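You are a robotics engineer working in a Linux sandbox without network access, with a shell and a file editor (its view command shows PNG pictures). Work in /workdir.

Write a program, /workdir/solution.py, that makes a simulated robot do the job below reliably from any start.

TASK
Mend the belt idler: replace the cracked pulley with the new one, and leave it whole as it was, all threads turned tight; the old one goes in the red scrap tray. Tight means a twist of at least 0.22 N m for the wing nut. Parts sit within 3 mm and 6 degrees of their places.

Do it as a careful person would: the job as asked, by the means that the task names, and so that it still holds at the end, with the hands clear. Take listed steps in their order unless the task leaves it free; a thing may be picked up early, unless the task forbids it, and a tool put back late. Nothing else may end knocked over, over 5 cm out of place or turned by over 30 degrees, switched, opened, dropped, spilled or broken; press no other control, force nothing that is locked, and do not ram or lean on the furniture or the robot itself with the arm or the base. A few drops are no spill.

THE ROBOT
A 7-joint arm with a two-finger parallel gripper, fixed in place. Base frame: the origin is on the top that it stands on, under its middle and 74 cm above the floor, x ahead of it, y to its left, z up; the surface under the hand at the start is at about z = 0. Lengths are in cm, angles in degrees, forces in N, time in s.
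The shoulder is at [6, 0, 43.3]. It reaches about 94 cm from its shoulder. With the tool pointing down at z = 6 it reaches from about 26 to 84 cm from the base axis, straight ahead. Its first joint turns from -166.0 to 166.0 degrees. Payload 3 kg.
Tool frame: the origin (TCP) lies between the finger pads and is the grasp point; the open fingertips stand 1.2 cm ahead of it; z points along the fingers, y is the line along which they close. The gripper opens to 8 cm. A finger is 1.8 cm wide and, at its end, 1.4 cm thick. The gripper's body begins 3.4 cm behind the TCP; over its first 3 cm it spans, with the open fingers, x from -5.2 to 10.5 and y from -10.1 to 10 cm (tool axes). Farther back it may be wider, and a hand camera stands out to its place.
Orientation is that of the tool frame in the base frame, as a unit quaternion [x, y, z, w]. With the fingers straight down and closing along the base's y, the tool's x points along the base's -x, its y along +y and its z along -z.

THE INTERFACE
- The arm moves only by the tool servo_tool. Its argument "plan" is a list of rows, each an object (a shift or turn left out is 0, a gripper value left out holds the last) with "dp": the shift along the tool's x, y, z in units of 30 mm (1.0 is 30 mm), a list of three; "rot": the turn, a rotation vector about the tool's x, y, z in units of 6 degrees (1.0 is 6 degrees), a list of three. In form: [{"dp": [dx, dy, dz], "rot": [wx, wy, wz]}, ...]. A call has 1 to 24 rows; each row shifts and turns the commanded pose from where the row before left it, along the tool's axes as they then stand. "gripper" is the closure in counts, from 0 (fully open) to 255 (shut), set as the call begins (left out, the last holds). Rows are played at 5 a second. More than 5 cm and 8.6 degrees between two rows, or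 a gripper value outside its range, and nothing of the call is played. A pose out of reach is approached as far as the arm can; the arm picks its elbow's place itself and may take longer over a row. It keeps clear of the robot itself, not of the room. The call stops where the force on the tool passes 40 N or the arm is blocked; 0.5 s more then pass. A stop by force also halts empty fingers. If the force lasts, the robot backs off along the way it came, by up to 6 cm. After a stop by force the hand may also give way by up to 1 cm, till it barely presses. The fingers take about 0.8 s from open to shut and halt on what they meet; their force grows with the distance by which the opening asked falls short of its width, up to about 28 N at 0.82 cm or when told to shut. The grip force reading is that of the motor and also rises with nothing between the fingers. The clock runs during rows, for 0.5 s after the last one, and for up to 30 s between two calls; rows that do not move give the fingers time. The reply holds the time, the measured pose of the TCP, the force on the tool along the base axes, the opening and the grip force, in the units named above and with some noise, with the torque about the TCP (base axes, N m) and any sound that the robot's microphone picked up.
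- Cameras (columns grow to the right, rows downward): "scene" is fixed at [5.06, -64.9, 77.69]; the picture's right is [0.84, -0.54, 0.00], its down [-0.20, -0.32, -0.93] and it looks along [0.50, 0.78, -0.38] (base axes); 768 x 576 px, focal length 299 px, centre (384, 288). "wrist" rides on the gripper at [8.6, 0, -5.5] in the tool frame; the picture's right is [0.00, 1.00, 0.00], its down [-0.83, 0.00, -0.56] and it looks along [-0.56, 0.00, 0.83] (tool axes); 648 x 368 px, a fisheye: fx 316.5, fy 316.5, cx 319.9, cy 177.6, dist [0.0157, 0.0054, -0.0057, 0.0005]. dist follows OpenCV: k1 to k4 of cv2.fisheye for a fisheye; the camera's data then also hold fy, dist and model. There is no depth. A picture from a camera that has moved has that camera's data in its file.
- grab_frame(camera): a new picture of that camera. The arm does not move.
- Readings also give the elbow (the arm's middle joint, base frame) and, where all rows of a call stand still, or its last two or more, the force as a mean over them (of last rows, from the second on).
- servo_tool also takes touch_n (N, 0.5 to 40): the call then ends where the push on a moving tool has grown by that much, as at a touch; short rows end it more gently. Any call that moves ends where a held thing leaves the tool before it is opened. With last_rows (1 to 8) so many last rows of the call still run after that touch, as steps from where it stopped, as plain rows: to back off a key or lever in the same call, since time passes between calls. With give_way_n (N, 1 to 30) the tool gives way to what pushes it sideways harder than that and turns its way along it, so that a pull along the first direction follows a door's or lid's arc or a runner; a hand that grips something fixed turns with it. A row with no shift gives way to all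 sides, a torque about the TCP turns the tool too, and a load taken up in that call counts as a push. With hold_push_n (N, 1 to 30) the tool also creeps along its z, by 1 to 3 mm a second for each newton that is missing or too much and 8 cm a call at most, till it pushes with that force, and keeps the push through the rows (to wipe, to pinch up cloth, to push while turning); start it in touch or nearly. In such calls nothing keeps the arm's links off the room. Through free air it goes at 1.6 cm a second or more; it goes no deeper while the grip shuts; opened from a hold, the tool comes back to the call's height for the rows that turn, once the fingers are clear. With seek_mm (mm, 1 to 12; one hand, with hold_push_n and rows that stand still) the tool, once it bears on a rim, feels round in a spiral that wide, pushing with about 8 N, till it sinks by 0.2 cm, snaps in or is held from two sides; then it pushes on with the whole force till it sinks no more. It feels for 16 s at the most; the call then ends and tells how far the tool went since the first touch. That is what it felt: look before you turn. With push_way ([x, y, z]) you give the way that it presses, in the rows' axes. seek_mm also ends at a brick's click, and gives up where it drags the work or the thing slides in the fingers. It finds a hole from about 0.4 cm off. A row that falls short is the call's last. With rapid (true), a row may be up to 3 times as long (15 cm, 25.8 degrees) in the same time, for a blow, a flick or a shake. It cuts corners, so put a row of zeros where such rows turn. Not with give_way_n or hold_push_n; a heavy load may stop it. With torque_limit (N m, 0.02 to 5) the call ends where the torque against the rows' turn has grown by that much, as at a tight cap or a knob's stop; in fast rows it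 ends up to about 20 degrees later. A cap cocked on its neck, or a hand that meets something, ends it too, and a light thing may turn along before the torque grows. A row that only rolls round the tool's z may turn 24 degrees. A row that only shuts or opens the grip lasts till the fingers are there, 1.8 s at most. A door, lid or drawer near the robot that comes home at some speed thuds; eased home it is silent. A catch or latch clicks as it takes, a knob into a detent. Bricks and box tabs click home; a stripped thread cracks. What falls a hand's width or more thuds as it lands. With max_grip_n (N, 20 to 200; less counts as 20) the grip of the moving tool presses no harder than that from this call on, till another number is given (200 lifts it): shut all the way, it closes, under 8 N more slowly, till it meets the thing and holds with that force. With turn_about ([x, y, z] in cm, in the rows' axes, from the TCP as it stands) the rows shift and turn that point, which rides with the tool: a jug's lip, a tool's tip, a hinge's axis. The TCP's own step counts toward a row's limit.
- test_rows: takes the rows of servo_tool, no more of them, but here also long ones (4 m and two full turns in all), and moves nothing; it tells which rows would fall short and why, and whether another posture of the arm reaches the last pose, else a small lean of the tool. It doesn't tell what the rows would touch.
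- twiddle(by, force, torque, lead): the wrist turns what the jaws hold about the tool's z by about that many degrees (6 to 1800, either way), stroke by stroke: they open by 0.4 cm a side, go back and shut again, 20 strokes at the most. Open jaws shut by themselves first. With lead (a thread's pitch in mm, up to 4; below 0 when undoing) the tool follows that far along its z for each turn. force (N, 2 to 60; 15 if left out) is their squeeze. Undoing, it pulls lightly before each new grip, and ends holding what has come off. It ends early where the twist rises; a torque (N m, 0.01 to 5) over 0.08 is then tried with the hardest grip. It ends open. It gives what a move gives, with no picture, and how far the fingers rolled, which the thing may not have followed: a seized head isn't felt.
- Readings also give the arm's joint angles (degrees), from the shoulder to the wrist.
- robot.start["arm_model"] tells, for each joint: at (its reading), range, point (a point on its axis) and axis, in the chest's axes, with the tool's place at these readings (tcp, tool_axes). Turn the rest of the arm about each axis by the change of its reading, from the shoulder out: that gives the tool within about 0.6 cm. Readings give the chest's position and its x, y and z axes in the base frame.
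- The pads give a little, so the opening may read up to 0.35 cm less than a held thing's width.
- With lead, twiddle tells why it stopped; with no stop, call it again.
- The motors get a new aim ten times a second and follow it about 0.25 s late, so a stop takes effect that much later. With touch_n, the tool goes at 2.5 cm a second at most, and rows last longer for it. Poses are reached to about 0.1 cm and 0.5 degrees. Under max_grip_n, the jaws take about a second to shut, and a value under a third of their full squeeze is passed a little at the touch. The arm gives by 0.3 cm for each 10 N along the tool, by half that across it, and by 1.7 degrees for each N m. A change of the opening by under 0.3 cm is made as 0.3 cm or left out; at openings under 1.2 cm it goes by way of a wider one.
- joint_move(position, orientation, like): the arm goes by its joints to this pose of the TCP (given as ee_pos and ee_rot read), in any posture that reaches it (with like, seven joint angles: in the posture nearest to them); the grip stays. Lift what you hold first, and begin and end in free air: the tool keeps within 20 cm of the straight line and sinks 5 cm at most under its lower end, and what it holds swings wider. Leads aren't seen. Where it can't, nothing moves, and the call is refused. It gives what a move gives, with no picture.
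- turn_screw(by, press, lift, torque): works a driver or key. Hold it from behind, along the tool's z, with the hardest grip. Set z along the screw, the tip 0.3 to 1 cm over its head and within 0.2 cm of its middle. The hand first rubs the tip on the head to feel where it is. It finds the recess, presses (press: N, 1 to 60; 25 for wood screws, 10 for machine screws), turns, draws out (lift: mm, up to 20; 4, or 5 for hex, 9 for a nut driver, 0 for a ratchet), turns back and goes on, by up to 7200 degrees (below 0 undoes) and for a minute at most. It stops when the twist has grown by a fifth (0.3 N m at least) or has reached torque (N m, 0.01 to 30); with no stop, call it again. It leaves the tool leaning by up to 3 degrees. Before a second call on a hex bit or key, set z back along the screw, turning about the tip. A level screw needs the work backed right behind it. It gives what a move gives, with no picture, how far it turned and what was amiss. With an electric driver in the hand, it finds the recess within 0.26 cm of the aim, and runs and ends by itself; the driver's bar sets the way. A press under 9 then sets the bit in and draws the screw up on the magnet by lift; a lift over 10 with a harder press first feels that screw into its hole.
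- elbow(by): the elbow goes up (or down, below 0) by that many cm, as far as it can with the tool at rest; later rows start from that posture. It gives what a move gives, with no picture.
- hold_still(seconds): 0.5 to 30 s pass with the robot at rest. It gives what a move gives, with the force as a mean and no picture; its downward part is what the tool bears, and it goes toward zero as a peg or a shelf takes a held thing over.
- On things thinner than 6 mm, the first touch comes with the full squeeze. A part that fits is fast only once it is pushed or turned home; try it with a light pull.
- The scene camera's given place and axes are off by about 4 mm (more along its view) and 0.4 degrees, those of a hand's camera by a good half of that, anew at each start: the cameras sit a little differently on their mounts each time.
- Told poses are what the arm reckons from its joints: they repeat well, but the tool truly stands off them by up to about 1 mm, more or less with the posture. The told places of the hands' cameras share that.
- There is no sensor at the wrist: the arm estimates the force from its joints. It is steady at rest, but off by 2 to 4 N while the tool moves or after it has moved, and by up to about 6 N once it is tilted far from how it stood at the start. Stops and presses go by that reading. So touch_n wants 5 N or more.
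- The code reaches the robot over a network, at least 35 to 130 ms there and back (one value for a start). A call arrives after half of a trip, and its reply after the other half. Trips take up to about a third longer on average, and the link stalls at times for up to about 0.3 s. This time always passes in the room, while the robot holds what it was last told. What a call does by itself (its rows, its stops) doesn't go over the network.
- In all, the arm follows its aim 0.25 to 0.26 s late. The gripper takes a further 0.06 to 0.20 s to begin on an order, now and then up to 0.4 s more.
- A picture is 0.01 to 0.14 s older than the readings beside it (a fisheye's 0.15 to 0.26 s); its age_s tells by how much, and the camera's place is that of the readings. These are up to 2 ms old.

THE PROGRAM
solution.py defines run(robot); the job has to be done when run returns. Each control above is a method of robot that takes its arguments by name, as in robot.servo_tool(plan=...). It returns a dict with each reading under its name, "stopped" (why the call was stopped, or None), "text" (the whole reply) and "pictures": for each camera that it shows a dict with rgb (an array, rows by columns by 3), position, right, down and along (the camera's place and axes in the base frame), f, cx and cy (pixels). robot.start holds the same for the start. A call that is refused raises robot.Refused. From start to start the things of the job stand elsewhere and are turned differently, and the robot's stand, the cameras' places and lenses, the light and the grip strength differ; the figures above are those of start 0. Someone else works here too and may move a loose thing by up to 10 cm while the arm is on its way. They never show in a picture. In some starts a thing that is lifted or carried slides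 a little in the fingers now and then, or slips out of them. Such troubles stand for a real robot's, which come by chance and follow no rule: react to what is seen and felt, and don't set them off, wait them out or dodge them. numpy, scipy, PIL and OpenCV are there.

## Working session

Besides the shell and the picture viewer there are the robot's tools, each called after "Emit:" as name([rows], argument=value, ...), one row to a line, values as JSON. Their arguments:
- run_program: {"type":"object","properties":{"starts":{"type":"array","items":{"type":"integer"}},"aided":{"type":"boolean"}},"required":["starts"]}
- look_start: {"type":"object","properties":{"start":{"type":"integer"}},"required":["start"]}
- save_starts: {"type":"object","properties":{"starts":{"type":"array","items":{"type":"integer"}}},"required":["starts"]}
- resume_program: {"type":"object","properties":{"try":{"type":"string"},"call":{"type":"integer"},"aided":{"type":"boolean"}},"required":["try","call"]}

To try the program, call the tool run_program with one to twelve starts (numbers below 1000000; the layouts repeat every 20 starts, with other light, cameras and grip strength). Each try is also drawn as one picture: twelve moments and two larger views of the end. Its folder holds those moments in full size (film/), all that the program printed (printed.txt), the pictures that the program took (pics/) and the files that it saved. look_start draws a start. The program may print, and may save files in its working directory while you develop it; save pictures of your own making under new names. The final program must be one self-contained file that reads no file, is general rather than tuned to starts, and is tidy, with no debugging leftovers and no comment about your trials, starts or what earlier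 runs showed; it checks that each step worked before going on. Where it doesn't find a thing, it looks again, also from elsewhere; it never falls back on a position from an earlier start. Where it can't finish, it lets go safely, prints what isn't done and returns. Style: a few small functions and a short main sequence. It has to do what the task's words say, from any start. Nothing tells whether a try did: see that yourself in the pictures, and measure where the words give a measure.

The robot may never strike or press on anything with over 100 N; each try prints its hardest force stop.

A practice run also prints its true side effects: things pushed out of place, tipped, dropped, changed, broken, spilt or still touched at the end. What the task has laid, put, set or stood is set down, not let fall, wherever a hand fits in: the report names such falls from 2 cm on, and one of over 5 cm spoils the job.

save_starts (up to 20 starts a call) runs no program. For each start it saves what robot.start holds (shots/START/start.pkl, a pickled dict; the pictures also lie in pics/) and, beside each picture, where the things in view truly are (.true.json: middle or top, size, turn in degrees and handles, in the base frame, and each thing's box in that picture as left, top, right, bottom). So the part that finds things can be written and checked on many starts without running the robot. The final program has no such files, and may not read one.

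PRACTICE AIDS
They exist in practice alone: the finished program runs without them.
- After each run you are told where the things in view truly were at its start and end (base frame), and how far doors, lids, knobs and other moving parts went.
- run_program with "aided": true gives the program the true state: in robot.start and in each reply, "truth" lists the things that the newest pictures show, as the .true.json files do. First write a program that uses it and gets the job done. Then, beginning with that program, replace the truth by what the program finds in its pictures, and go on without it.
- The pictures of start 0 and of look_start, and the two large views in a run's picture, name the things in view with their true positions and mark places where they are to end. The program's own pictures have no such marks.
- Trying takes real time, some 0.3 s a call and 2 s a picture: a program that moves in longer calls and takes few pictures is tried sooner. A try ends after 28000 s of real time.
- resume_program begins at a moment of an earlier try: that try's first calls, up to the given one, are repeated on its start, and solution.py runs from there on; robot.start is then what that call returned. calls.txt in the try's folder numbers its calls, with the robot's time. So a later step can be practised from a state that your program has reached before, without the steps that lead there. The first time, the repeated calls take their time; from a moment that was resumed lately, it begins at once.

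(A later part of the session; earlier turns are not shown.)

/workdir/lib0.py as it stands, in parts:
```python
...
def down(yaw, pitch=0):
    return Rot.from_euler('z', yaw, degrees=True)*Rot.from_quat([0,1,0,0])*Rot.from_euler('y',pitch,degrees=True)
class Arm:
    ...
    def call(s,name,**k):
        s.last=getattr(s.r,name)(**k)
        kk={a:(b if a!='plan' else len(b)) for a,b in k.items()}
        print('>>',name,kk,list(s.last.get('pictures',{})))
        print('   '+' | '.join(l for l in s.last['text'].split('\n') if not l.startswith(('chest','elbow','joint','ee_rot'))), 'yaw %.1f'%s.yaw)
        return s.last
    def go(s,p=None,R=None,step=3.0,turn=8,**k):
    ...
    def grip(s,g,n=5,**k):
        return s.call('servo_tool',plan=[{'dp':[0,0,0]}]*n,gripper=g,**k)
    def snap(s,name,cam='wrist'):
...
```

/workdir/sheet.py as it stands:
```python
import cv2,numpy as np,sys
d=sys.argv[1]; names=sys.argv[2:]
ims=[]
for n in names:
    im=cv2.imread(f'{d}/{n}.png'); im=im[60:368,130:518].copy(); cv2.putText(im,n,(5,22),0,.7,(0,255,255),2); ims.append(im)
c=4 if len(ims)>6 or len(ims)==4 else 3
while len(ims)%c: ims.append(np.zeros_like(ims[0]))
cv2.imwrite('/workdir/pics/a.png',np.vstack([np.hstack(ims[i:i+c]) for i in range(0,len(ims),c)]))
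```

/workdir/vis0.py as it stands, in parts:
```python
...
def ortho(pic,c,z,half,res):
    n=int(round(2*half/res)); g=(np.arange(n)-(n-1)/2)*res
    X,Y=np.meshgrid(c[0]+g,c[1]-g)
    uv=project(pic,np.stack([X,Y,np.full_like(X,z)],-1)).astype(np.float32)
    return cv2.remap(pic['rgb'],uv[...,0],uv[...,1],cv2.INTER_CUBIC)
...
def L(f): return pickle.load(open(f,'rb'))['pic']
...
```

Emit:
resume_program(try="003_start0", call=13, aided=true)

```text
start 0: the program ran to its end; ended at 244 s after 29 calls; force stops 0; side effects: id nut is still touched; picture: runs/004_start0/film.png
truly, at the start (base frame, cm): new pulley middle [32.0, 9.5, 1.3], turned -173.0 degrees; spacer collar middle [56.5, 21.0, 6.6], turned 0.0 degrees; wing nut middle [56.5, 21.0, 8.4], turned 0.0 degrees; cracked pulley middle [56.5, 21.0, 4.7], turned 0.0 degrees; red scrap tray top [76.4, 12.1, 0.4], turned -24.0 degrees; leaflet middle [48.1, 53.8, 13.3], turned -5.0 degrees; scrap tray middle [76.4, 12.1, 1.8], turned -24.0 degrees
truly, at the end (base frame, cm): new pulley middle [32.0, 9.5, 1.3], turned -173.0 degrees; spacer collar middle [56.5, 21.0, 6.6], turned 0.0 degrees; wing nut middle [53.4, 21.0, 12.4], turned 179.0 degrees; cracked pulley middle [56.5, 21.0, 4.7], turned 0.0 degrees; red scrap tray top [76.4, 12.1, 0.4], turned -24.0 degrees; scrap tray middle [76.4, 12.1, 1.8], turned -24.0 degrees; leaflet middle [48.1, 53.8, 13.3], turned -5.0 degrees; ribbon reel middle [37.0, -11.0, 0.9], turned -9.0 degrees
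, 0.07] | opening: 4.3 | grasp_force: 16.0 yaw -89.8
>> servo_tool {'plan': 2, 'gripper': 70} []
   time_s: 228.0 | ee_pos: [56.55, 21.0, 9.71] | contact_force: [1.3, -1.0, 2.2] | mean force: [1.3, -0.85, 2.08] | torque: [0.28, 0.18, 0.08] | opening: 5.78 | grasp_force: 0.1 yaw -90.0
>> servo_tool {'plan': 12} []
   time_s: 231.0 | ee_pos: [56.57, 20.99, 9.71] | contact_force: [0.7, -1.6, 0.7] | torque: [0.26, 0.24, 0.12] | opening: 5.78 | grasp_force: 0.1 yaw 179.8
>> servo_tool {'plan': 12} []
   time_s: 234.0 | ee_pos: [56.47, 20.95, 9.75] | contact_force: [0.9, 0.5, 1.2] | torque: [0.11, 0.09, -0.02] | opening: 5.78 | grasp_force: 0.0 yaw 90.4
>> servo_tool {'plan': 3, 'gripper': 135, 'max_grip_n': 20} []
   time_s: 236.3 | ee_pos: [56.52, 20.97, 9.79] | contact_force: [2.5, -1.5, 1.0] | mean force: [2.62, -1.02, 0.99] | torque: [0.23, 0.01, 0.03] | opening: 4.27 | grasp_force: 16.4 yaw 90.2
>> servo_tool {'plan': 9} []
   time_s: 238.7 | ee_pos: [56.52, 21.0, 9.85] | contact_force: [2.1, -2.4, 0.5] | torque: [0.22, 0.07, -0.04] | opening: 4.27 | grasp_force: 16.3 yaw -89.4
>> hold_still {'seconds': 0.5} []
   time_s: 239.8 | ee_pos: [56.51, 21.0, 9.84] | contact_force: [2.3, -2.5, 0.4] | mean force: [2.3, -2.44, 0.42] | torque: [0.23, 0.09, -0.03] | opening: 4.27 | grasp_force: 16.6 yaw -89.4
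>> servo_tool {'plan': 5} []
   time_s: 241.4 | ee_pos: [56.43, 21.03, 10.1] | contact_force: [0.6, -0.1, -0.5] | mean force: [0.66, -0.18, -0.55] | torque: [0.13, 0.2, 0.0] | opening: 4.27 | grasp_force: 16.7 yaw -89.6
   truth u2 [('new pulley', [32.0, 9.5, 1.3], -173.0, 0), ('spacer collar', [56.5, 21.0, 6.6], 0.0, 0), ('wing nut', [56.4, 21.0, 9.5], 179.0, 2), ('cracked pulley', [56.5, 21.0, 4.7], 0.0, 0)]
>> servo_tool {'plan': 3} []
   time_s: 242.7 | ee_pos: [56.55, 20.91, 13.01] | contact_force: [1.3, -1.1, -1.4] | torque: [0.25, 0.25, -0.05] | opening: 4.27 | grasp_force: 16.7 yaw -89.6
   truth v0 [('new pulley', [32.0, 9.5, 1.3], -173.0, 0), ('spacer collar', [56.5, 21.0, 6.6], 0.0, 0), ('wing nut', [56.5, 20.9, 12.4], 179.0, 2), ('cracked pulley', [56.5, 21.0, 4.7], 0.0, 0)]
>> servo_tool {'plan': 4} []
   time_s: 244.2 | ee_pos: [53.44, 21.06, 13.03] | contact_force: [2.6, -1.4, 0.8] | torque: [0.37, 0.27, -0.03] | opening: 4.27 | grasp_force: 16.7 yaw -89.6
   truth v1 [('new pulley', [32.0, 9.5, 1.3], -173.0, 0), ('spacer collar', [56.5, 21.0, 6.6], 0.0, 0), ('wing nut', [53.4, 21.0, 12.4], 179.0, 2), ('cracked pulley', [56.5, 21.0, 4.7], 0.0, 0)]
```

```bash
cd /workdir; cat > pr.sh <<'E'
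#!/bin/bash
sed -e 's/contact_force: [^|]*| mean/mean/; s/time_s/t/; s/ee_pos/p/; s/contact_force/F/; s/grasp_force/gf/; s/opening/op/; s/servo_tool/st/; s/ \[\]$//' $1 | sed -e ':a;N;$!ba;s/\n   t:/ t:/g' | cut -c1-${2:-260}
E
chmod +x pr.sh; ./pr.sh runs/004_start0/printed.txt | head -22;  python3 sheet.py runs/004_start0 u0 u1 u2 v0 v1
```

```text
>> st {'plan': 9} t: 200.1 | p: [56.57, 21.0, 9.54] | F: [-0.1, -0.1, 0.5] | torque: [0.25, -0.01, 0.04] | op: 6.43 | gf: 0.0 yaw 179.8
>> st {'plan': 12} t: 203.1 | p: [56.41, 21.03, 9.67] | F: [1.6, -1.4, 0.5] | torque: [0.22, 0.18, 0.0] | op: 6.43 | gf: 0.0 yaw 90.2
>> st {'plan': 3, 'gripper': 135, 'max_grip_n': 20} t: 205.6 | p: [56.54, 21.01, 9.77] | mean force: [2.05, -2.23, 0.03] | torque: [0.29, 0.0, -0.04] | op: 4.27 | gf: 16.6 yaw 90.3
>> st {'plan': 9} t: 208.0 | p: [56.5, 21.01, 9.8] | F: [0.8, -2.0, 0.0] | torque: [0.34, 0.11, 0.0] | op: 4.27 | gf: 16.3 yaw -89.4
>> hold_still {'seconds': 0.5} t: 209.1 | p: [56.5, 21.01, 9.8] | mean force: [0.26, -1.66, 0.43] | torque: [0.31, 0.01, 0.02] | op: 4.27 | gf: 16.6 yaw -89.7
>> st {'plan': 5} t: 210.7 | p: [56.51, 21.02, 10.12] | mean force: [0.15, -1.23, -0.34] | torque: [0.28, 0.05, 0.04] | op: 4.27 | gf: 15.9 yaw -89.7
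   truth u0 [('new pulley', [32.0, 9.5, 1.3], -173.0, 0), ('spacer collar', [56.5, 21.0, 6.6], 0.0, 0), ('wing nut', [56.5, 21.0, 9.5], 180.0, 0), ('cracked pulley', [56.5, 21.0, 4.7], 0.0, 0)]
>> st {'plan': 1} t: 211.7 | p: [56.54, 21.02, 9.75] | F: [1.7, -2.8, 3.9] | torque: [0.46, 0.16, 0.12] | op: 4.27 | gf: 16.3 yaw -89.6
>> st {'plan': 2, 'gripper': 70} t: 212.8 | p: [56.4, 21.0, 9.62] | mean force: [1.9, -1.98, 2.35] | torque: [0.4, 0.29, 0.12] | op: 5.78 | gf: 0.1 yaw -89.7
>> st {'plan': 12} t: 215.9 | p: [56.54, 21.0, 9.66] | F: [0.7, 0.1, -0.2] | torque: [0.16, 0.18, -0.05] | op: 5.78 | gf: 0.1 yaw 180.0
>> st {'plan': 12} t: 218.9 | p: [56.63, 20.94, 9.67] | F: [0.5, -1.2, -0.6] | torque: [0.38, 0.09, -0.1] | op: 5.78 | gf: 0.0 yaw 89.9
>> st {'plan': 3, 'gripper': 135, 'max_grip_n': 20} t: 220.7 | p: [56.6, 20.95, 9.66] | mean force: [-0.67, -1.93, -0.5] | torque: [0.44, -0.03, -0.1] | op: 4.3 | gf: 16.5 yaw 89.9
>> st {'plan': 9} t: 223.1 | p: [56.57, 21.02, 9.69] | F: [1.2, -0.3, 0.5] | torque: [0.28, 0.24, 0.19] | op: 4.3 | gf: 16.8 yaw -89.7
>> hold_still {'seconds': 0.5} t: 224.2 | p: [56.57, 21.02, 9.67] | mean force: [1.53, -0.54, 0.9] | torque: [0.3, 0.26, 0.18] | op: 4.3 | gf: 15.4 yaw -90.0
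>> st {'plan': 5} t: 225.9 | p: [56.57, 21.01, 10.04] | mean force: [0.68, -2.44, -1.29] | torque: [0.4, 0.15, 0.01] | op: 4.3 | gf: 16.9 yaw -90.0
   truth u1 [('new pulley', [32.0, 9.5, 1.3], -173.0, 0), ('spacer collar', [56.5, 21.0, 6.6], 0.0, 0), ('wing nut', [56.5, 21.0, 9.5], 0.0, 0), ('cracked pulley', [56.5, 21.0, 4.7], 0.0, 0)]
>> st {'plan': 1} t: 226.8 | p: [56.54, 21.0, 9.73] | F: [1.6, 0.4, 2.0] | torque: [0.29, 0.18, 0.07] | op: 4.3 | gf: 16.0 yaw -89.8
>> st {'plan': 2, 'gripper': 70} t: 228.0 | p: [56.55, 21.0, 9.71] | mean force: [1.3, -0.85, 2.08] | torque: [0.28, 0.18, 0.08] | op: 5.78 | gf: 0.1 yaw -90.0
>> st {'plan': 12} t: 231.0 | p: [56.57, 20.99, 9.71] | F: [0.7, -1.6, 0.7] | torque: [0.26, 0.24, 0.12] | op: 5.78 | gf: 0.1 yaw 179.8
>> st {'plan': 12} t: 234.0 | p: [56.47, 20.95, 9.75] | F: [0.9, 0.5, 1.2] | torque: [0.11, 0.09, -0.02] | op: 5.78 | gf: 0.0 yaw 90.4
>> st {'plan': 3, 'gripper': 135, 'max_grip_n': 20} t: 236.3 | p: [56.52, 20.97, 9.79] | mean force: [2.62, -1.02, 0.99] | torque: [0.23, 0.01, 0.03] | op: 4.27 | gf: 16.4 yaw 90.2
>> st {'plan': 9} t: 238.7 | p: [56.52, 21.0, 9.85] | F: [2.1, -2.4, 0.5] | torque: [0.22, 0.07, -0.04] | op: 4.27 | gf: 16.3 yaw -89.4
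```

View /workdir/pics/a.png

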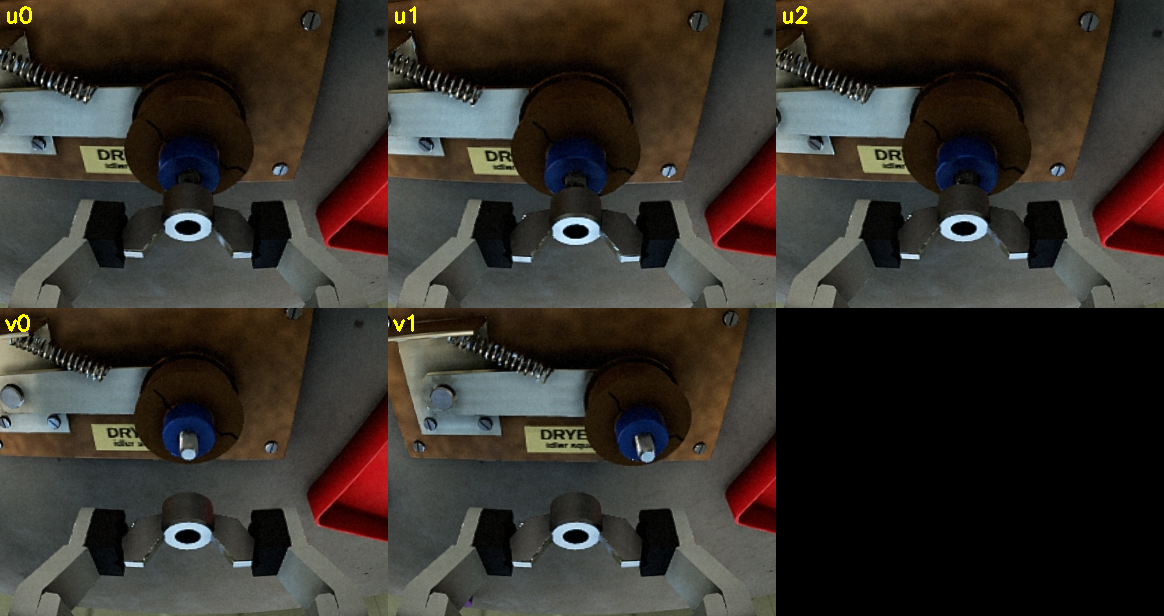

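```bash
cd /workdir; cat lib0.py > solution.py; cat >> solution.py <<'E'
def roll(a,deg,lead,n=None,**k):
    n=n or int(np.ceil(abs(deg)/20))
    return a.call('servo_tool',plan=[{'dp':[0,0,lead*deg/360/n/3],'rot':[0,0,deg/n/6]}]*n,**k)
def run(robot):
    a=Arm(robot)
    a.go([53,21,13],down(0))
    a.go([48,3,13],down(0))
    for i in range(3): a.call('servo_tool',plan=[{'dp':[0,0,0]}])
    for i in range(3): a.call('hold_still',seconds=0.5)
    for i in range(4): a.call('servo_tool',plan=[{'dp':[0.01,0,0]}])
    a.go([48,3,3],down(0))
    a.go([48,3,1.2],down(0),step=.3,touch_n=6)
    a.snap('a0')
    a.grip(70,n=3)
    a.go([48,3,8],down(0))
    a.snap('a1')
    a.go([48,3,14],down(0))
    a.go([56.5,21,14],down(0))
    a.go([56.5,21,7.4],down(0),step=1,gripper=120)
    a.snap('a2')
    a.grip(200,n=3,max_grip_n=20)
    a.snap('a3')
    a.go([56.5,21,13],down(0),step=1)
    a.snap('a4')
    a.go([58,3,13],down(0))
    a.go([58,3,3],down(0))
    a.go([58,3,1.0],down(0),step=.3,touch_n=6)
    a.grip(120,n=3)
    a.go([58,3,8],down(0),gripper=120)
    a.snap('a5')
    a.go([58,3,14],down(0),gripper=0)
    a.go([56.5,21,14],down(0))
    a.go([56.5,21,4.7],down(0),step=1)
    a.snap('a6')
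    a.grip(110,n=3,max_grip_n=20)
    a.snap('a7')
    a.go([56.5,21,13],down(0),step=1)
    a.snap('a8')
    a.go([76.4,12.1,13],down(-24))
    a.go([76.4,12.1,3],down(-24))
    a.go([76.4,12.1,1.2],down(-24),step=.3,touch_n=6)
    a.grip(30,n=3)
    a.snap('a9')
    a.go([76.4,12.1,14],down(-24))
    a.go([56.5,21,14],down(0),gripper=0)
    a.go([56.5,21,10],down(0))
    a.snap('a10')
    a.go([56.5,21,10],down(90))
    a.go([56.5,24,10],down(90))
    a.snap('a11')
    a.go([56.5,21,14],down(0))
E
```

```text
(no output)
```

Emit:
resume_program(try="004_start0", call=42, aided=true)

```text
start 0: the program ran to its end; ended at 316 s after 61 calls; force stops 0; side effects: none; picture: runs/005_start0/film.png
truly, at the start (base frame, cm): new pulley middle [32.0, 9.5, 1.3], turned -173.0 degrees; spacer collar middle [56.5, 21.0, 6.6], turned 0.0 degrees; wing nut middle [56.5, 21.0, 8.4], turned 0.0 degrees; cracked pulley middle [56.5, 21.0, 4.7], turned 0.0 degrees; red scrap tray top [76.4, 12.1, 0.4], turned -24.0 degrees; leaflet middle [48.1, 53.8, 13.3], turned -5.0 degrees; scrap tray middle [76.4, 12.1, 1.8], turned -24.0 degrees
truly, at the end (base frame, cm): new pulley middle [32.0, 9.5, 1.3], turned -173.0 degrees; spacer collar middle [56.5, 21.0, 6.6], turned 0.0 degrees; wing nut middle [52.7, 20.4, 4.6], turned -166.0 degrees; cracked pulley middle [56.6, 21.0, 4.7], turned -1.0 degrees; red scrap tray top [76.4, 12.1, 0.4], turned -24.0 degrees; scrap tray middle [76.4, 12.1, 1.8], turned -24.0 degrees; ribbon reel middle [37.0, -11.0, 0.9], turned -9.0 degrees; leaflet middle [48.1, 53.8, 13.3], turned -5.0 degrees
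', [56.5, 21.0, 6.6], 0.0, 0), ('wing nut', [52.7, 20.4, 4.6], -166.0, 61), ('cracked pulley', [56.6, 21.0, 4.7], -1.0, 0)]
>> servo_tool {'plan': 7} []
   time_s: 310.6 | ee_pos: [56.1, 15.8, 11.35] | contact_force: [-0.8, -0.2, -0.8] | torque: [0.16, -0.1, 0.1] | opening: 7.03 | grasp_force: 0.1 | out of reach, approached as far as the arm can: row 1 (row 1: joint 7 at its end (1 is at the shoulder); short by 3.0 cm and 7.0 degrees) yaw -69.8
>> servo_tool {'plan': 9, 'gripper': 0} []
   time_s: 311.9 | ee_pos: [56.03, 15.95, 11.43] | contact_force: [-0.7, 0.0, -0.1] | torque: [0.15, -0.03, 0.06] | opening: 7.99 | grasp_force: 0.0 | out of reach, approached as far as the arm can: row 1 (row 1: joint 7 at its end (1 is at the shoulder); short by 0.5 cm and 7.0 degrees) yaw -69.3
>> servo_tool {'plan': 9} []
   time_s: 312.7 | ee_pos: [56.03, 15.95, 11.43] | contact_force: [-0.8, 0.0, -0.1] | torque: [0.15, -0.03, 0.06] | opening: 7.99 | grasp_force: 0.0 | out of reach, approached as far as the arm can: row 1 (row 1: joint 7 at its end (1 is at the shoulder); short by 0.6 cm and 8.0 degrees) yaw -69.3
   truth a10 [('new pulley', [32.0, 9.5, 1.3], -173.0, 0), ('spacer collar', [56.5, 21.0, 6.6], 0.0, 0), ('wing nut', [52.7, 20.4, 4.6], -166.0, 61), ('cracked pulley', [56.6, 21.0, 4.7], -1.0, 0)]
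>> servo_tool {'plan': 20} []
   time_s: 313.7 | ee_pos: [56.03, 15.95, 11.43] | contact_force: [-0.7, 0.0, -0.1] | torque: [0.16, -0.03, 0.06] | opening: 7.99 | grasp_force: 0.0 | out of reach, approached as far as the arm can: row 1 (row 1: joint 7 at its end (1 is at the shoulder); short by 0.3 cm and 8.0 degrees) yaw -69.3
>> servo_tool {'plan': 20} []
   time_s: 314.5 | ee_pos: [56.03, 15.95, 11.43] | contact_force: [-0.7, 0.0, 0.0] | torque: [0.16, -0.02, 0.05] | opening: 7.99 | grasp_force: 0.0 | out of reach, approached as far as the arm can: row 1 (row 1: joint 7 at its end (1 is at the shoulder); short by 0.4 cm and 8.0 degrees) yaw -69.3
   truth a11 [('new pulley', [32.0, 9.5, 1.3], -173.0, 0), ('spacer collar', [56.5, 21.0, 6.6], 0.0, 0), ('wing nut', [52.7, 20.4, 4.6], -166.0, 61), ('cracked pulley', [56.6, 21.0, 4.7], -1.0, 0)]
>> servo_tool {'plan': 9} []
   time_s: 315.5 | ee_pos: [56.03, 15.95, 11.43] | contact_force: [-0.7, 0.0, -0.1] | torque: [0.16, -0.03, 0.05] | opening: 7.99 | grasp_force: 0.1 | out of reach, approached as far as the arm can: row 1 (row 1: joint 7 at its end (1 is at the shoulder); short by 0.6 cm and 8.0 degrees) yaw -69.3
```

```bash
cd /workdir; sed -i 's/^    a.go(\[53,21,13\],down(0))/    a.go([53,21,13],down(180)); a.go([53,21,13],down(90)); a.go([53,21,13],down(0))/' solution.py
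```

```text
(no output)
```

Emit:
resume_program(try="004_start0", call=42, aided=true)

```text
start 0: the program ran to its end; ended at 320 s after 55 calls; force stops 0; side effects: none; picture: runs/006_start0/film.png
truly, at the start (base frame, cm): new pulley middle [32.0, 9.5, 1.3], turned -173.0 degrees; spacer collar middle [56.5, 21.0, 6.6], turned 0.0 degrees; wing nut middle [56.5, 21.0, 8.4], turned 0.0 degrees; cracked pulley middle [56.5, 21.0, 4.7], turned 0.0 degrees; red scrap tray top [76.4, 12.1, 0.4], turned -24.0 degrees; leaflet middle [48.1, 53.8, 13.3], turned -5.0 degrees; scrap tray middle [76.4, 12.1, 1.8], turned -24.0 degrees
truly, at the end (base frame, cm): 
95, 12.8] | contact_force: [-0.2, -0.4, -0.9] | torque: [0.17, 0.01, 0.0] | opening: 4.9 | grasp_force: 17.0 yaw -0.0
>> servo_tool {'plan': 8} []
   time_s: 302.0 | ee_pos: [76.48, 12.12, 13.08] | contact_force: [-0.2, -1.0, -1.5] | torque: [0.11, -0.04, 0.05] | opening: 4.9 | grasp_force: 16.5 yaw -24.2
>> servo_tool {'plan': 4} []
   time_s: 303.6 | ee_pos: [76.33, 12.0, 2.94] | contact_force: [0.1, -3.2, 0.8] | torque: [0.45, 0.1, 0.02] | opening: 4.9 | grasp_force: 16.7 yaw -23.9
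>> servo_tool {'plan': 6, 'touch_n': 6} []
   time_s: 305.6 | ee_pos: [76.41, 12.1, 1.97] | contact_force: [-1.5, -0.6, 1.5] | torque: [0.04, -0.06, -0.01] | opening: 4.9 | grasp_force: 16.5 | stopped in row 6: the force on the tool changed by as much as was asked; the commanded pose now lies on the row's line, as far along as the tool got yaw -23.9
>> servo_tool {'plan': 3, 'gripper': 30} []
   time_s: 307.2 | ee_pos: [76.41, 12.1, 1.96] | contact_force: [-1.5, -0.5, 1.3] | mean force: [-1.47, -0.54, 1.29] | torque: [0.04, -0.05, -0.01] | opening: 7.1 | grasp_force: 0.1 yaw -23.9
   truth a9 [('new pulley', [32.0, 9.5, 1.3], -173.0, 0), ('wing nut', [47.9, 3.0, 1.2], -91.0, 0), ('cracked pulley', [76.2, 12.1, 1.7], -24.0, 0)]
>> servo_tool {'plan': 5} []
   time_s: 308.9 | ee_pos: [76.31, 12.09, 13.95] | contact_force: [0.2, -2.5, 0.8] | torque: [0.32, 0.12, -0.02] | opening: 7.1 | grasp_force: 0.1 yaw -23.9
>> servo_tool {'plan': 8, 'gripper': 0} []
   time_s: 311.1 | ee_pos: [56.54, 21.12, 14.11] | contact_force: [1.0, -2.6, -0.9] | torque: [0.42, 0.26, 0.03] | opening: 7.99 | grasp_force: 0.1 yaw -0.3
>> servo_tool {'plan': 2} []
   time_s: 312.1 | ee_pos: [56.5, 20.96, 9.94] | contact_force: [2.4, -0.2, 1.3] | torque: [0.12, 0.2, -0.02] | opening: 7.99 | grasp_force: 0.0 yaw 0.3
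>> servo_tool {'plan': 12} []
   time_s: 315.4 | ee_pos: [56.47, 20.92, 10.08] | contact_force: [0.6, -1.9, 0.3] | torque: [0.3, 0.22, -0.05] | opening: 7.99 | grasp_force: 0.0 yaw 89.8
>> servo_tool {'plan': 2} []
   time_s: 316.4 | ee_pos: [56.54, 24.01, 9.99] | contact_force: [1.2, -1.0, 1.5] | torque: [0.3, 0.22, 0.06] | opening: 7.99 | grasp_force: 0.0 yaw 90.0
   truth a11 [('new pulley', [32.0, 9.5, 1.3], -173.0, 0), ('wing nut', [47.9, 3.0, 1.2], -91.0, 0), ('cracked pulley', [76.2, 12.1, 1.7], -24.0, 0)]
>> servo_tool {'plan': 12} []
   time_s: 319.5 | ee_pos: [56.49, 21.04, 13.94] | contact_force: [1.7, 0.2, 1.1] | torque: [0.12, 0.33, -0.02] | opening: 7.99 | grasp_force: 0.1 yaw -0.2
```

```bash
cd /workdir; sed -i 's/s\/servo_tool\/st\/;/s\/servo_tool\/st\/; s\/torque: \\[[^]]*\\] | \/\/; s\/the force on the tool changed.*tool got\/TOUCH\/;/' pr.sh; ./pr.sh runs/006_start0/printed.txt 190 | sed -n '4,50p' | grep -v "^   truth a[2-8]";  python3 sheet.py runs/006_start0 a0 a1 a2 a3 a4 a5 a6 a7 a8 a9 a10 a11
```

```text
>> st {'plan': 7} t: 255.6 | p: [47.88, 3.09, 13.02] | F: [1.9, -2.0, -0.3] | op: 4.27 | gf: 16.5 yaw -0.2
>> st {'plan': 1} t: 256.4 | p: [47.91, 3.11, 13.03] | mean force: [1.98, -1.84, -0.35] | op: 4.27 | gf: 16.7 yaw -0.2
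>> st {'plan': 1} t: 257.2 | p: [47.91, 3.11, 13.02] | mean force: [1.99, -1.85, -0.35] | op: 4.27 | gf: 17.1 yaw -0.2
>> st {'plan': 1} t: 258.0 | p: [47.91, 3.11, 13.03] | mean force: [1.99, -1.85, -0.35] | op: 4.27 | gf: 16.7 yaw -0.2
>> hold_still {'seconds': 0.5} t: 259.1 | p: [47.91, 3.11, 13.02] | mean force: [1.99, -1.83, -0.35] | op: 4.27 | gf: 16.2 yaw -0.2
>> hold_still {'seconds': 0.5} t: 260.2 | p: [47.91, 3.11, 13.02] | mean force: [1.99, -1.85, -0.35] | op: 4.27 | gf: 16.2 yaw -0.2
>> hold_still {'seconds': 0.5} t: 261.3 | p: [47.91, 3.11, 13.03] | mean force: [1.99, -1.85, -0.35] | op: 4.27 | gf: 16.5 yaw -0.2
>> st {'plan': 1} t: 262.1 | p: [47.91, 3.11, 13.03] | F: [2.0, -1.9, -0.4] | op: 4.27 | gf: 16.4 yaw -0.2
>> st {'plan': 1} t: 262.9 | p: [47.85, 3.02, 13.01] | F: [1.4, -1.4, -1.1] | op: 4.27 | gf: 16.2 yaw -0.2
>> st {'plan': 1} t: 263.7 | p: [47.8, 3.03, 13.05] | F: [0.7, -1.3, 0.0] | op: 4.27 | gf: 16.9 yaw -0.2
>> st {'plan': 1} t: 264.5 | p: [47.81, 3.03, 13.06] | F: [0.7, -1.3, 0.1] | op: 4.27 | gf: 16.4 yaw -0.2
>> st {'plan': 4} t: 265.9 | p: [48.02, 3.07, 2.94] | F: [-0.4, -0.1, 1.3] | op: 4.27 | gf: 16.3 yaw -0.1
>> st {'plan': 6, 'touch_n': 6} t: 267.7 | p: [48.0, 3.02, 1.76] | F: [0.7, -1.0, -0.4] | op: 4.27 | gf: 16.3 | stopped in row 6: TOUCH yaw -0.1
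   truth a0 [('new pulley', [32.0, 9.5, 1.3], -173.0, 0), ('wing nut', [47.9, 3.0, 1.2], -91.0, 0), ('cracked pulley', [56.5, 21.0, 4.7], 0.0, 0)]
>> st {'plan': 3, 'gripper': 70} t: 269.2 | p: [48.0, 3.02, 1.75] | mean force: [0.64, -1.02, -0.14] | op: 5.78 | gf: 0.0 yaw -0.1
>> st {'plan': 3} t: 270.6 | p: [47.97, 3.04, 8.06] | F: [1.1, -1.2, 0.0] | op: 5.78 | gf: 0.0 yaw 0.3
   truth a1 [('new pulley', [32.0, 9.5, 1.3], -173.0, 0), ('spacer collar', [56.5, 21.0, 6.6], 0.0, 0), ('wing nut', [47.9, 3.0, 1.2], -91.0, 0), ('cracked pulley', [56.5, 21.0, 4.7], 0.0, 0
>> st {'plan': 2} t: 271.7 | p: [47.96, 2.96, 13.94] | F: [-0.1, 0.1, 0.8] | op: 5.78 | gf: 0.1 yaw -0.0
>> st {'plan': 7} t: 273.7 | p: [56.67, 21.05, 14.04] | F: [0.2, -1.7, 1.4] | op: 5.78 | gf: 0.2 yaw -0.1
>> st {'plan': 7, 'gripper': 120} t: 275.7 | p: [56.47, 21.01, 7.44] | F: [0.6, -1.3, 2.6] | op: 4.37 | gf: 0.0 yaw -0.2
>> st {'plan': 3, 'gripper': 200, 'max_grip_n': 20} t: 277.9 | p: [56.42, 21.02, 7.41] | mean force: [1.03, -1.55, 1.56] | op: 2.35 | gf: 18.9 yaw -0.1
>> st {'plan': 6} t: 279.8 | p: [56.54, 20.99, 13.02] | F: [0.7, -1.5, -0.5] | op: 2.35 | gf: 18.1 yaw -0.1
>> st {'plan': 7} t: 282.2 | p: [58.06, 3.0, 12.95] | F: [0.2, -0.5, 0.5] | op: 1.75 | gf: 0.0 | heard: thud | stopped in row 7: the held thing left the tool; the commanded pose is now the m
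>> st {'plan': 4} t: 283.6 | p: [57.99, 3.04, 3.01] | F: [-0.5, -1.6, 1.1] | op: 1.75 | gf: 0.0 yaw -0.0
>> st {'plan': 7, 'touch_n': 6} t: 286.0 | p: [58.02, 2.99, 1.23] | F: [0.5, -0.4, 2.1] | op: 1.75 | gf: 0.1 | stopped in row 7: TOUCH yaw -0.0
>> st {'plan': 3, 'gripper': 120} t: 287.6 | p: [58.02, 3.0, 1.24] | mean force: [0.52, -0.36, 1.61] | op: 4.25 | gf: 0.1 yaw -0.0
>> st {'plan': 3, 'gripper': 120} t: 288.9 | p: [57.97, 2.97, 7.99] | F: [0.4, -1.2, 0.6] | op: 4.25 | gf: 0.0 yaw -0.0
>> st {'plan': 3, 'gripper': 0} t: 290.3 | p: [58.03, 3.1, 13.99] | F: [0.5, -3.2, 0.3] | op: 7.99 | gf: 0.2 yaw -0.0
>> st {'plan': 6} t: 292.1 | p: [56.42, 21.03, 13.97] | F: [0.0, -1.6, 0.3] | op: 7.99 | gf: 0.1 yaw -0.0
>> st {'plan': 10} t: 294.7 | p: [56.64, 21.0, 4.9] | F: [0.5, -1.7, 4.3] | op: 7.99 | gf: 0.1 yaw -0.0
>> st {'plan': 3, 'gripper': 110, 'max_grip_n': 20} t: 297.2 | p: [56.65, 20.99, 4.94] | mean force: [-0.15, -1.72, 6.21] | op: 4.9 | gf: 17.1 yaw 0.1
>> st {'plan': 9} t: 299.7 | p: [56.45, 20.95, 12.8] | F: [-0.2, -0.4, -0.9] | op: 4.9 | gf: 17.0 yaw -0.0
>> st {'plan': 8} t: 302.0 | p: [76.48, 12.12, 13.08] | F: [-0.2, -1.0, -1.5] | op: 4.9 | gf: 16.5 yaw -24.2
>> st {'plan': 4} t: 303.6 | p: [76.33, 12.0, 2.94] | F: [0.1, -3.2, 0.8] | op: 4.9 | gf: 16.7 yaw -23.9
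>> st {'plan': 6, 'touch_n': 6} t: 305.6 | p: [76.41, 12.1, 1.97] | F: [-1.5, -0.6, 1.5] | op: 4.9 | gf: 16.5 | stopped in row 6: TOUCH yaw -23.9
>> st {'plan': 3, 'gripper': 30} t: 307.2 | p: [76.41, 12.1, 1.96] | mean force: [-1.47, -0.54, 1.29] | op: 7.1 | gf: 0.1 yaw -23.9
   truth a9 [('new pulley', [32.0, 9.5, 1.3], -173.0, 0), ('wing nut', [47.9, 3.0, 1.2], -91.0, 0), ('cracked pulley', [76.2, 12.1, 1.7], -24.0, 0)]
>> st {'plan': 5} t: 308.9 | p: [76.31, 12.09, 13.95] | F: [0.2, -2.5, 0.8] | op: 7.1 | gf: 0.1 yaw -23.9
>> st {'plan': 8, 'gripper': 0} t: 311.1 | p: [56.54, 21.12, 14.11] | F: [1.0, -2.6, -0.9] | op: 7.99 | gf: 0.1 yaw -0.3
>> st {'plan': 2} t: 312.1 | p: [56.5, 20.96, 9.94] | F: [2.4, -0.2, 1.3] | op: 7.99 | gf: 0.0 yaw 0.3
>> st {'plan': 12} t: 315.4 | p: [56.47, 20.92, 10.08] | F: [0.6, -1.9, 0.3] | op: 7.99 | gf: 0.0 yaw 89.8
>> st {'plan': 2} t: 316.4 | p: [56.54, 24.01, 9.99] | F: [1.2, -1.0, 1.5] | op: 7.99 | gf: 0.0 yaw 90.0
   truth a11 [('new pulley', [32.0, 9.5, 1.3], -173.0, 0), ('wing nut', [47.9, 3.0, 1.2], -91.0, 0), ('cracked pulley', [76.2, 12.1, 1.7], -24.0, 0)]
>> st {'plan': 12} t: 319.5 | p: [56.49, 21.04, 13.94] | F: [1.7, 0.2, 1.1] | op: 7.99 | gf: 0.1 yaw -0.2
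```

View /workdir/pics/a.png

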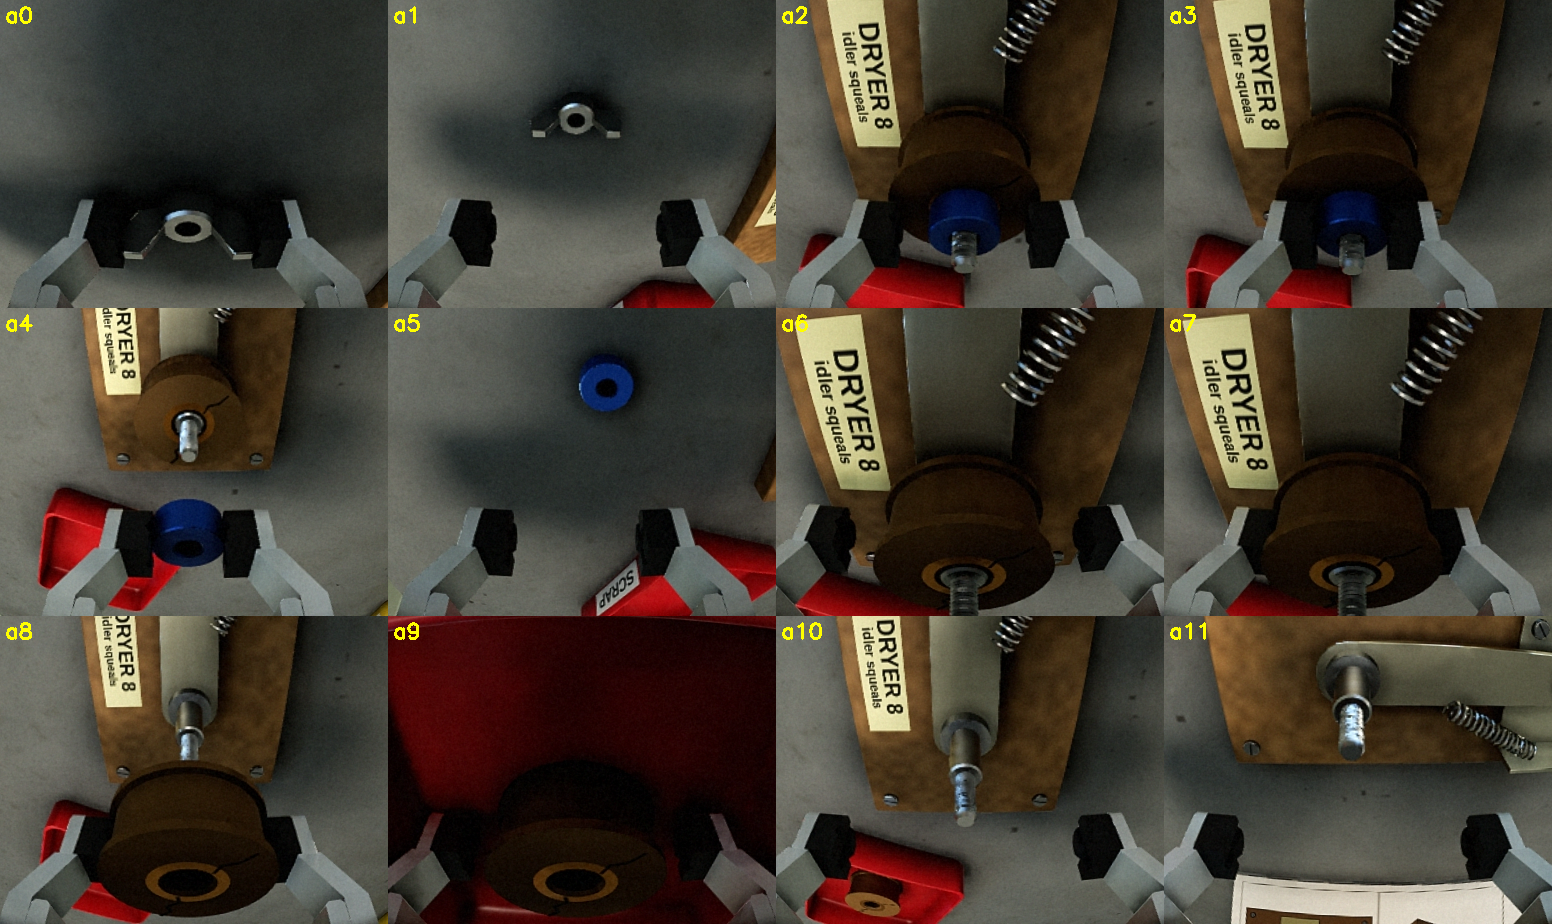

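```bash
cd /workdir; cat > lib1.py <<'E'
import numpy as np, cv2, pickle
from scipy.spatial.transform import Rotation as Rot
def facing(yaw, tilt=0):
    return Rot.from_euler('ZY', [yaw, 180 + tilt], degrees=True)
class Arm:
    def __init__(s, robot, yaw=0):
        s.r=robot; s.last=robot.start; s.yaw=yaw; s.tilt=0
    @property
    def p(s): return np.array(s.last['ee_pos'],float)
    @property
    def R(s): return Rot.from_quat(s.last['ee_rot'])
    @property
    def myaw(s):
        y=s.R.apply([0,1,0]); a=np.degrees(np.arctan2(-y[0],y[1])); return s.yaw+(a-s.yaw+180)%360-180
    def call(s,name,quiet=False,**k):
        s.last=getattr(s.r,name)(**k)
        kk={a:(b if a!='plan' else len(b)) for a,b in k.items()}
        if not quiet or s.last['stopped']:
            print('>>',name,kk)
            print('   '+' | '.join(l for l in s.last['text'].split('\n') if not l.startswith(('chest','elbow','joint','ee_rot'))), 'yaw %.1f'%s.myaw)
        return s.last
    def go(s,p=None,yaw=None,tilt=None,step=3.0,quiet=True,**k):
        p0,R0=s.p,s.R; y0=s.myaw
        p=p0 if p is None else np.array(p,float); yaw=s.yaw if yaw is None else yaw; tilt=s.tilt if tilt is None else tilt
        n=max(1,int(np.ceil(max(np.linalg.norm(p-p0)/step,np.hypot(yaw-y0,tilt-s.tilt)/7.5))))
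        rows=[]
        for i in range(1,n+1):
            R1=facing(y0+(yaw-y0)*i/n,s.tilt+(tilt-s.tilt)*i/n)
            rows.append({'dp':(R0.inv().apply(p-p0)/n/3).tolist(),'rot':((R0.inv()*R1).as_rotvec(degrees=True)/6).tolist()}); R0=R1
        s.yaw,s.tilt=yaw,tilt
        for i in range(0,n,24):
            r=s.call('servo_tool',quiet,plan=rows[i:i+24],**k)
            if r['stopped']: break
        return r
    def settle(s,p,yaw=None):
        s.go(p,yaw); E=[]
        for i in range(5):
            e=np.array(p)-s.p; E.append(np.round(e,2).tolist())
            if np.hypot(*e[:2])<0.03: break
            s.call('servo_tool',True,plan=[{'dp':(s.R.inv().apply(e)*.7/3).tolist()}])
        print('settle',E)
    def dz(s,d,step=.3,**k):
        n=int(np.ceil(abs(d)/step))
        return s.call('servo_tool',plan=[{'dp':(s.R.inv().apply([0,0,d])/n/3).tolist()}]*n,**k)
    def roll(s,deg,lead,n=None,**k):
        n=n or int(np.ceil(abs(deg)/20)); s.yaw-=deg
        r=s.call('servo_tool',plan=[{'dp':[0,0,lead*deg/360/n/3],'rot':[0,0,deg/n/6]}]*n,**k); s.yaw=s.myaw
        return r
    def grip(s,g,n=3,quiet=True,**k):
        return s.call('servo_tool',quiet,plan=[{'dp':[0,0,0]}]*n,gripper=g,**k)
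    def snap(s,name,cam='wrist'):
        r=s.r.grab_frame(camera=cam)
        pic=r['pictures'][cam]
        cv2.imwrite(f'{name}.png',pic['rgb'][...,::-1])
        pickle.dump(dict(pic=pic,p=s.p,q=s.R.as_quat(),truth=r.get('truth')),open(f'{name}.pkl','wb'))
        s.T={t['name']:t for t in r.get('truth') or []}
        print('   truth',name,[(t['name'][:9],t.get('centre'),t.get('yaw'),t.get('tilt')) for t in s.T.values() if t['name'] in ('wing nut','spacer collar','new pulley')])
        return pic
E
python3 -c "
from vis0 import *
p=L('runs/006_start0/a5.pkl'); im=ortho(p,(57,4),1.2,4,.02).astype(int); m=(im[...,2]>im[...,0]+40)
y,x=np.nonzero(m); print(57+((x.min()+x.max())/2-199.5)*.02, 4-((y.min()+y.max())/2-199.5)*.02,(x.max()-x.min())*.02,(y.max()-y.min())*.02)"
cat lib1.py > solution.py; cat >> solution.py <<'E'
def run(robot):
    a=Arm(robot); S=np.array([56.5,21,0])
    a.go([32,9.5,14]); a.go([32,9.5,6]); a.snap('b0'); a.settle([32,9.5,2.0]); a.grip(255,quiet=False,max_grip_n=200); a.snap('b1')
    a.go([32,9.5,12],quiet=False); a.go(S+[0,0,12],quiet=False); a.snap('b2'); a.settle(S+[0,0,10.8])
    a.dz(-5.7,touch_n=8); a.snap('b3'); a.grip(0); a.go(S+[0,0,12]); a.snap('b4')
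    a.go([57,4,12]); a.go([57,4,6]); a.snap('b5')
    pic=pickle.load(open('b5.pkl','rb'))['pic']
    import os
    C=a.T['spacer collar']['centre'] if 'spacer collar' in a.T else CC
    a.settle([C[0],C[1],1.4]); a.grip(255,quiet=False); a.snap('b6')
    a.go([C[0],C[1],11],quiet=False); a.go(S+[0,0,11],quiet=False); a.snap('b7'); a.settle(S+[0,0,10.2])
    a.dz(-3,touch_n=8); a.snap('b8'); a.grip(100); a.go(S+[0,0,12]); a.snap('b9')
    a.go([47.9,3,12],gripper=50); a.settle([47.9,3,1.7]); a.grip(255,quiet=False); a.snap('b10')
    a.go([47.9,3,11],quiet=False); a.go(S+[0,0,11],180,quiet=False); a.snap('b11'); a.settle(S+[0,0,10.4])
    a.dz(-1.5,touch_n=6); a.snap('b12')
E
sed -i 's/else CC/else [55.7,3.9]/' solution.py
```

```text
55.6 4.16 2.54 2.38
```

```bash
cd /workdir; sed -i 's/else \[55.7,3.9\]/else [55.7,4.15]/' solution.py
```

```text
(no output)
```

Emit:
resume_program(try="006_start0", call=97, aided=true)

```text
start 0: the program ran to its end; ended at 381 s after 56 calls; force stops 1, the hardest at 40 N; side effects: none; picture: runs/007_start0/film.png
truly, at the start (base frame, cm): new pulley middle [32.0, 9.5, 1.3], turned -173.0 degrees; spacer collar middle [56.5, 21.0, 6.6], turned 0.0 degrees; wing nut middle [56.5, 21.0, 8.4], turned 0.0 degrees; cracked pulley middle [56.5, 21.0, 4.7], turned 0.0 degrees; red scrap tray top [76.4, 12.1, 0.4], turned -24.0 degrees; leaflet middle [48.1, 53.8, 13.3], turned -5.0 degrees; scrap tray middle [76.4, 12.1, 1.8], turned -24.0 degrees
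truly, at the end (base frame, cm): 
ol changed by as much as was asked; the commanded pose now lies on the row's line, as far along as the tool got yaw -0.2
   truth b3 []
   truth b4 []
   truth b5 []
settle [[0.06, -0.03, 0.06], [0.01, 0.0, 0.05]]
>> servo_tool {'plan': 3, 'gripper': 255}
   time_s: 350.2 | ee_pos: [55.69, 4.15, 1.38] | contact_force: [1.5, -3.6, -0.7] | mean force: [1.03, -2.76, -0.34] | torque: [0.53, 0.21, -0.05] | opening: 0.0 | grasp_force: 21.9 yaw -0.5
   truth b6 []
>> servo_tool {'plan': 4}
   time_s: 351.9 | ee_pos: [55.67, 4.1, 11.05] | contact_force: [-0.6, -1.8, -0.4] | torque: [0.25, 0.0, 0.03] | opening: 0.0 | grasp_force: 22.1 yaw 0.0
>> servo_tool {'plan': 6}
   time_s: 353.7 | ee_pos: [56.47, 21.09, 11.01] | contact_force: [0.8, -1.4, 1.9] | torque: [0.27, 0.1, 0.12] | opening: 0.0 | grasp_force: 21.5 yaw 0.0
   truth b7 []
settle [[-0.08, 0.09, -0.06], [0.03, 0.06, -0.01], [-0.02, -0.02, 0.0]]
>> servo_tool {'plan': 10, 'touch_n': 8}
   time_s: 357.6 | ee_pos: [56.49, 21.03, 9.56] | contact_force: [-0.1, -2.3, 1.2] | torque: [0.51, 0.13, 0.04] | opening: 0.0 | grasp_force: 21.8 | stopped in row 4: the force on the tool changed by as much as was asked; the commanded pose now lies on the row's line, as far along as the tool got yaw 0.1
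   truth b8 []
   truth b9 []
settle [[-0.03, -0.04, 0.04], [0.0, -0.05, 0.02], [0.0, -0.05, 0.02], [-0.04, 0.1, -0.1], [0.08, 0.07, 0.04]]
>> servo_tool {'plan': 3, 'gripper': 255}
   time_s: 369.7 | ee_pos: [47.89, 3.04, 1.66] | contact_force: [0.7, -2.6, 1.3] | mean force: [0.63, -2.61, 1.32] | torque: [0.51, 0.14, 0.03] | opening: 0.0 | grasp_force: 21.6 yaw 0.1
   truth b10 []
>> servo_tool {'plan': 4}
   time_s: 371.3 | ee_pos: [47.84, 3.03, 11.05] | contact_force: [-0.6, 1.0, -0.9] | torque: [0.11, -0.09, 0.05] | opening: 0.0 | grasp_force: 22.1 yaw 0.1
>> servo_tool {'plan': 24}
   time_s: 376.7 | ee_pos: [56.67, 20.87, 11.03] | contact_force: [0.0, -3.1, -0.3] | torque: [0.43, 0.13, 0.02] | opening: 0.0 | grasp_force: 22.2 yaw 179.9
   truth b11 []
settle [[0.02, -0.07, -0.05], [0.01, -0.03, -0.04], [0.01, -0.02, -0.04]]
>> servo_tool {'plan': 5, 'touch_n': 6}
   time_s: 380.6 | ee_pos: [56.48, 21.01, 9.53] | contact_force: [-0.2, -2.1, 3.5] | torque: [0.39, 0.01, -0.01] | opening: 0.0 | grasp_force: 0.1 | stops so far: 1, the hardest at 40 N | stopped in row 5: the force on the tool passed its limit at 40 N (the readings are from after the stop); the commanded pose is now the measured one yaw 179.7
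   truth b12 []
```

```bash
cd /workdir; ./pr.sh runs/007_start0/printed.txt 200; tail -5 runs/007_start0/calls.txt;  python3 sheet.py runs/007_start0 b1 b2 b3 b4 b5 b6 b7 b8 b9 b10 b11 b12
```

```text
   truth b0
settle [[0.06, 0.02, 0.01], [-0.02, 0.01, -0.01]]
>> st {'plan': 3, 'gripper': 255, 'max_grip_n': 200} t: 326.3 | p: [32.01, 9.49, 2.01] | mean force: [2.14, -1.54, 1.95] | op: 5.26 | gf: 28.0 yaw 0.2
   truth b1
>> st {'plan': 4} t: 327.8 | p: [31.96, 9.47, 12.03] | F: [1.0, -0.3, -1.3] | op: 5.26 | gf: 27.8 yaw 0.3
>> st {'plan': 10} t: 330.5 | p: [56.62, 20.86, 12.04] | F: [1.7, -1.0, -1.3] | op: 5.23 | gf: 26.9 yaw -0.2
   truth b2
settle [[0.01, -0.03, -0.08], [0.03, -0.02, 0.06], [-0.08, 0.03, -0.02], [0.01, -0.04, -0.03], [0.01, -0.03, -0.03]]
>> st {'plan': 19, 'touch_n': 8} t: 340.4 | p: [56.55, 21.0, 5.42] | F: [0.4, 0.0, 0.1] | op: 5.23 | gf: 27.5 | stopped in row 19: TOUCH yaw -0.2
   truth b3
   truth b4
   truth b5
settle [[0.06, -0.03, 0.06], [0.01, 0.0, 0.05]]
>> st {'plan': 3, 'gripper': 255} t: 350.2 | p: [55.69, 4.15, 1.38] | mean force: [1.03, -2.76, -0.34] | op: 0.0 | gf: 21.9 yaw -0.5
   truth b6
>> st {'plan': 4} t: 351.9 | p: [55.67, 4.1, 11.05] | F: [-0.6, -1.8, -0.4] | op: 0.0 | gf: 22.1 yaw 0.0
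>> st {'plan': 6} t: 353.7 | p: [56.47, 21.09, 11.01] | F: [0.8, -1.4, 1.9] | op: 0.0 | gf: 21.5 yaw 0.0
   truth b7
settle [[-0.08, 0.09, -0.06], [0.03, 0.06, -0.01], [-0.02, -0.02, 0.0]]
>> st {'plan': 10, 'touch_n': 8} t: 357.6 | p: [56.49, 21.03, 9.56] | F: [-0.1, -2.3, 1.2] | op: 0.0 | gf: 21.8 | stopped in row 4: TOUCH yaw 0.1
   truth b8
   truth b9
settle [[-0.03, -0.04, 0.04], [0.0, -0.05, 0.02], [0.0, -0.05, 0.02], [-0.04, 0.1, -0.1], [0.08, 0.07, 0.04]]
>> st {'plan': 3, 'gripper': 255} t: 369.7 | p: [47.89, 3.04, 1.66] | mean force: [0.63, -2.61, 1.32] | op: 0.0 | gf: 21.6 yaw 0.1
   truth b10
>> st {'plan': 4} t: 371.3 | p: [47.84, 3.03, 11.05] | F: [-0.6, 1.0, -0.9] | op: 0.0 | gf: 22.1 yaw 0.1
>> st {'plan': 24} t: 376.7 | p: [56.67, 20.87, 11.03] | F: [0.0, -3.1, -0.3] | op: 0.0 | gf: 22.2 yaw 179.9
   truth b11
settle [[0.02, -0.07, -0.05], [0.01, -0.03, -0.04], [0.01, -0.02, -0.04]]
>> st {'plan': 5, 'touch_n': 6} t: 380.6 | p: [56.48, 21.01, 9.53] | F: [-0.2, -2.1, 3.5] | op: 0.0 | gf: 0.1 | stops so far: 1, the hardest at 40 N | stopped in row 5: the force on the tool passed it
   truth b12
149 377.6 s servo_tool
150 378.4 s servo_tool
151 379.2 s servo_tool
152 380.6 s servo_tool
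153 380.7 s grab_frame
```

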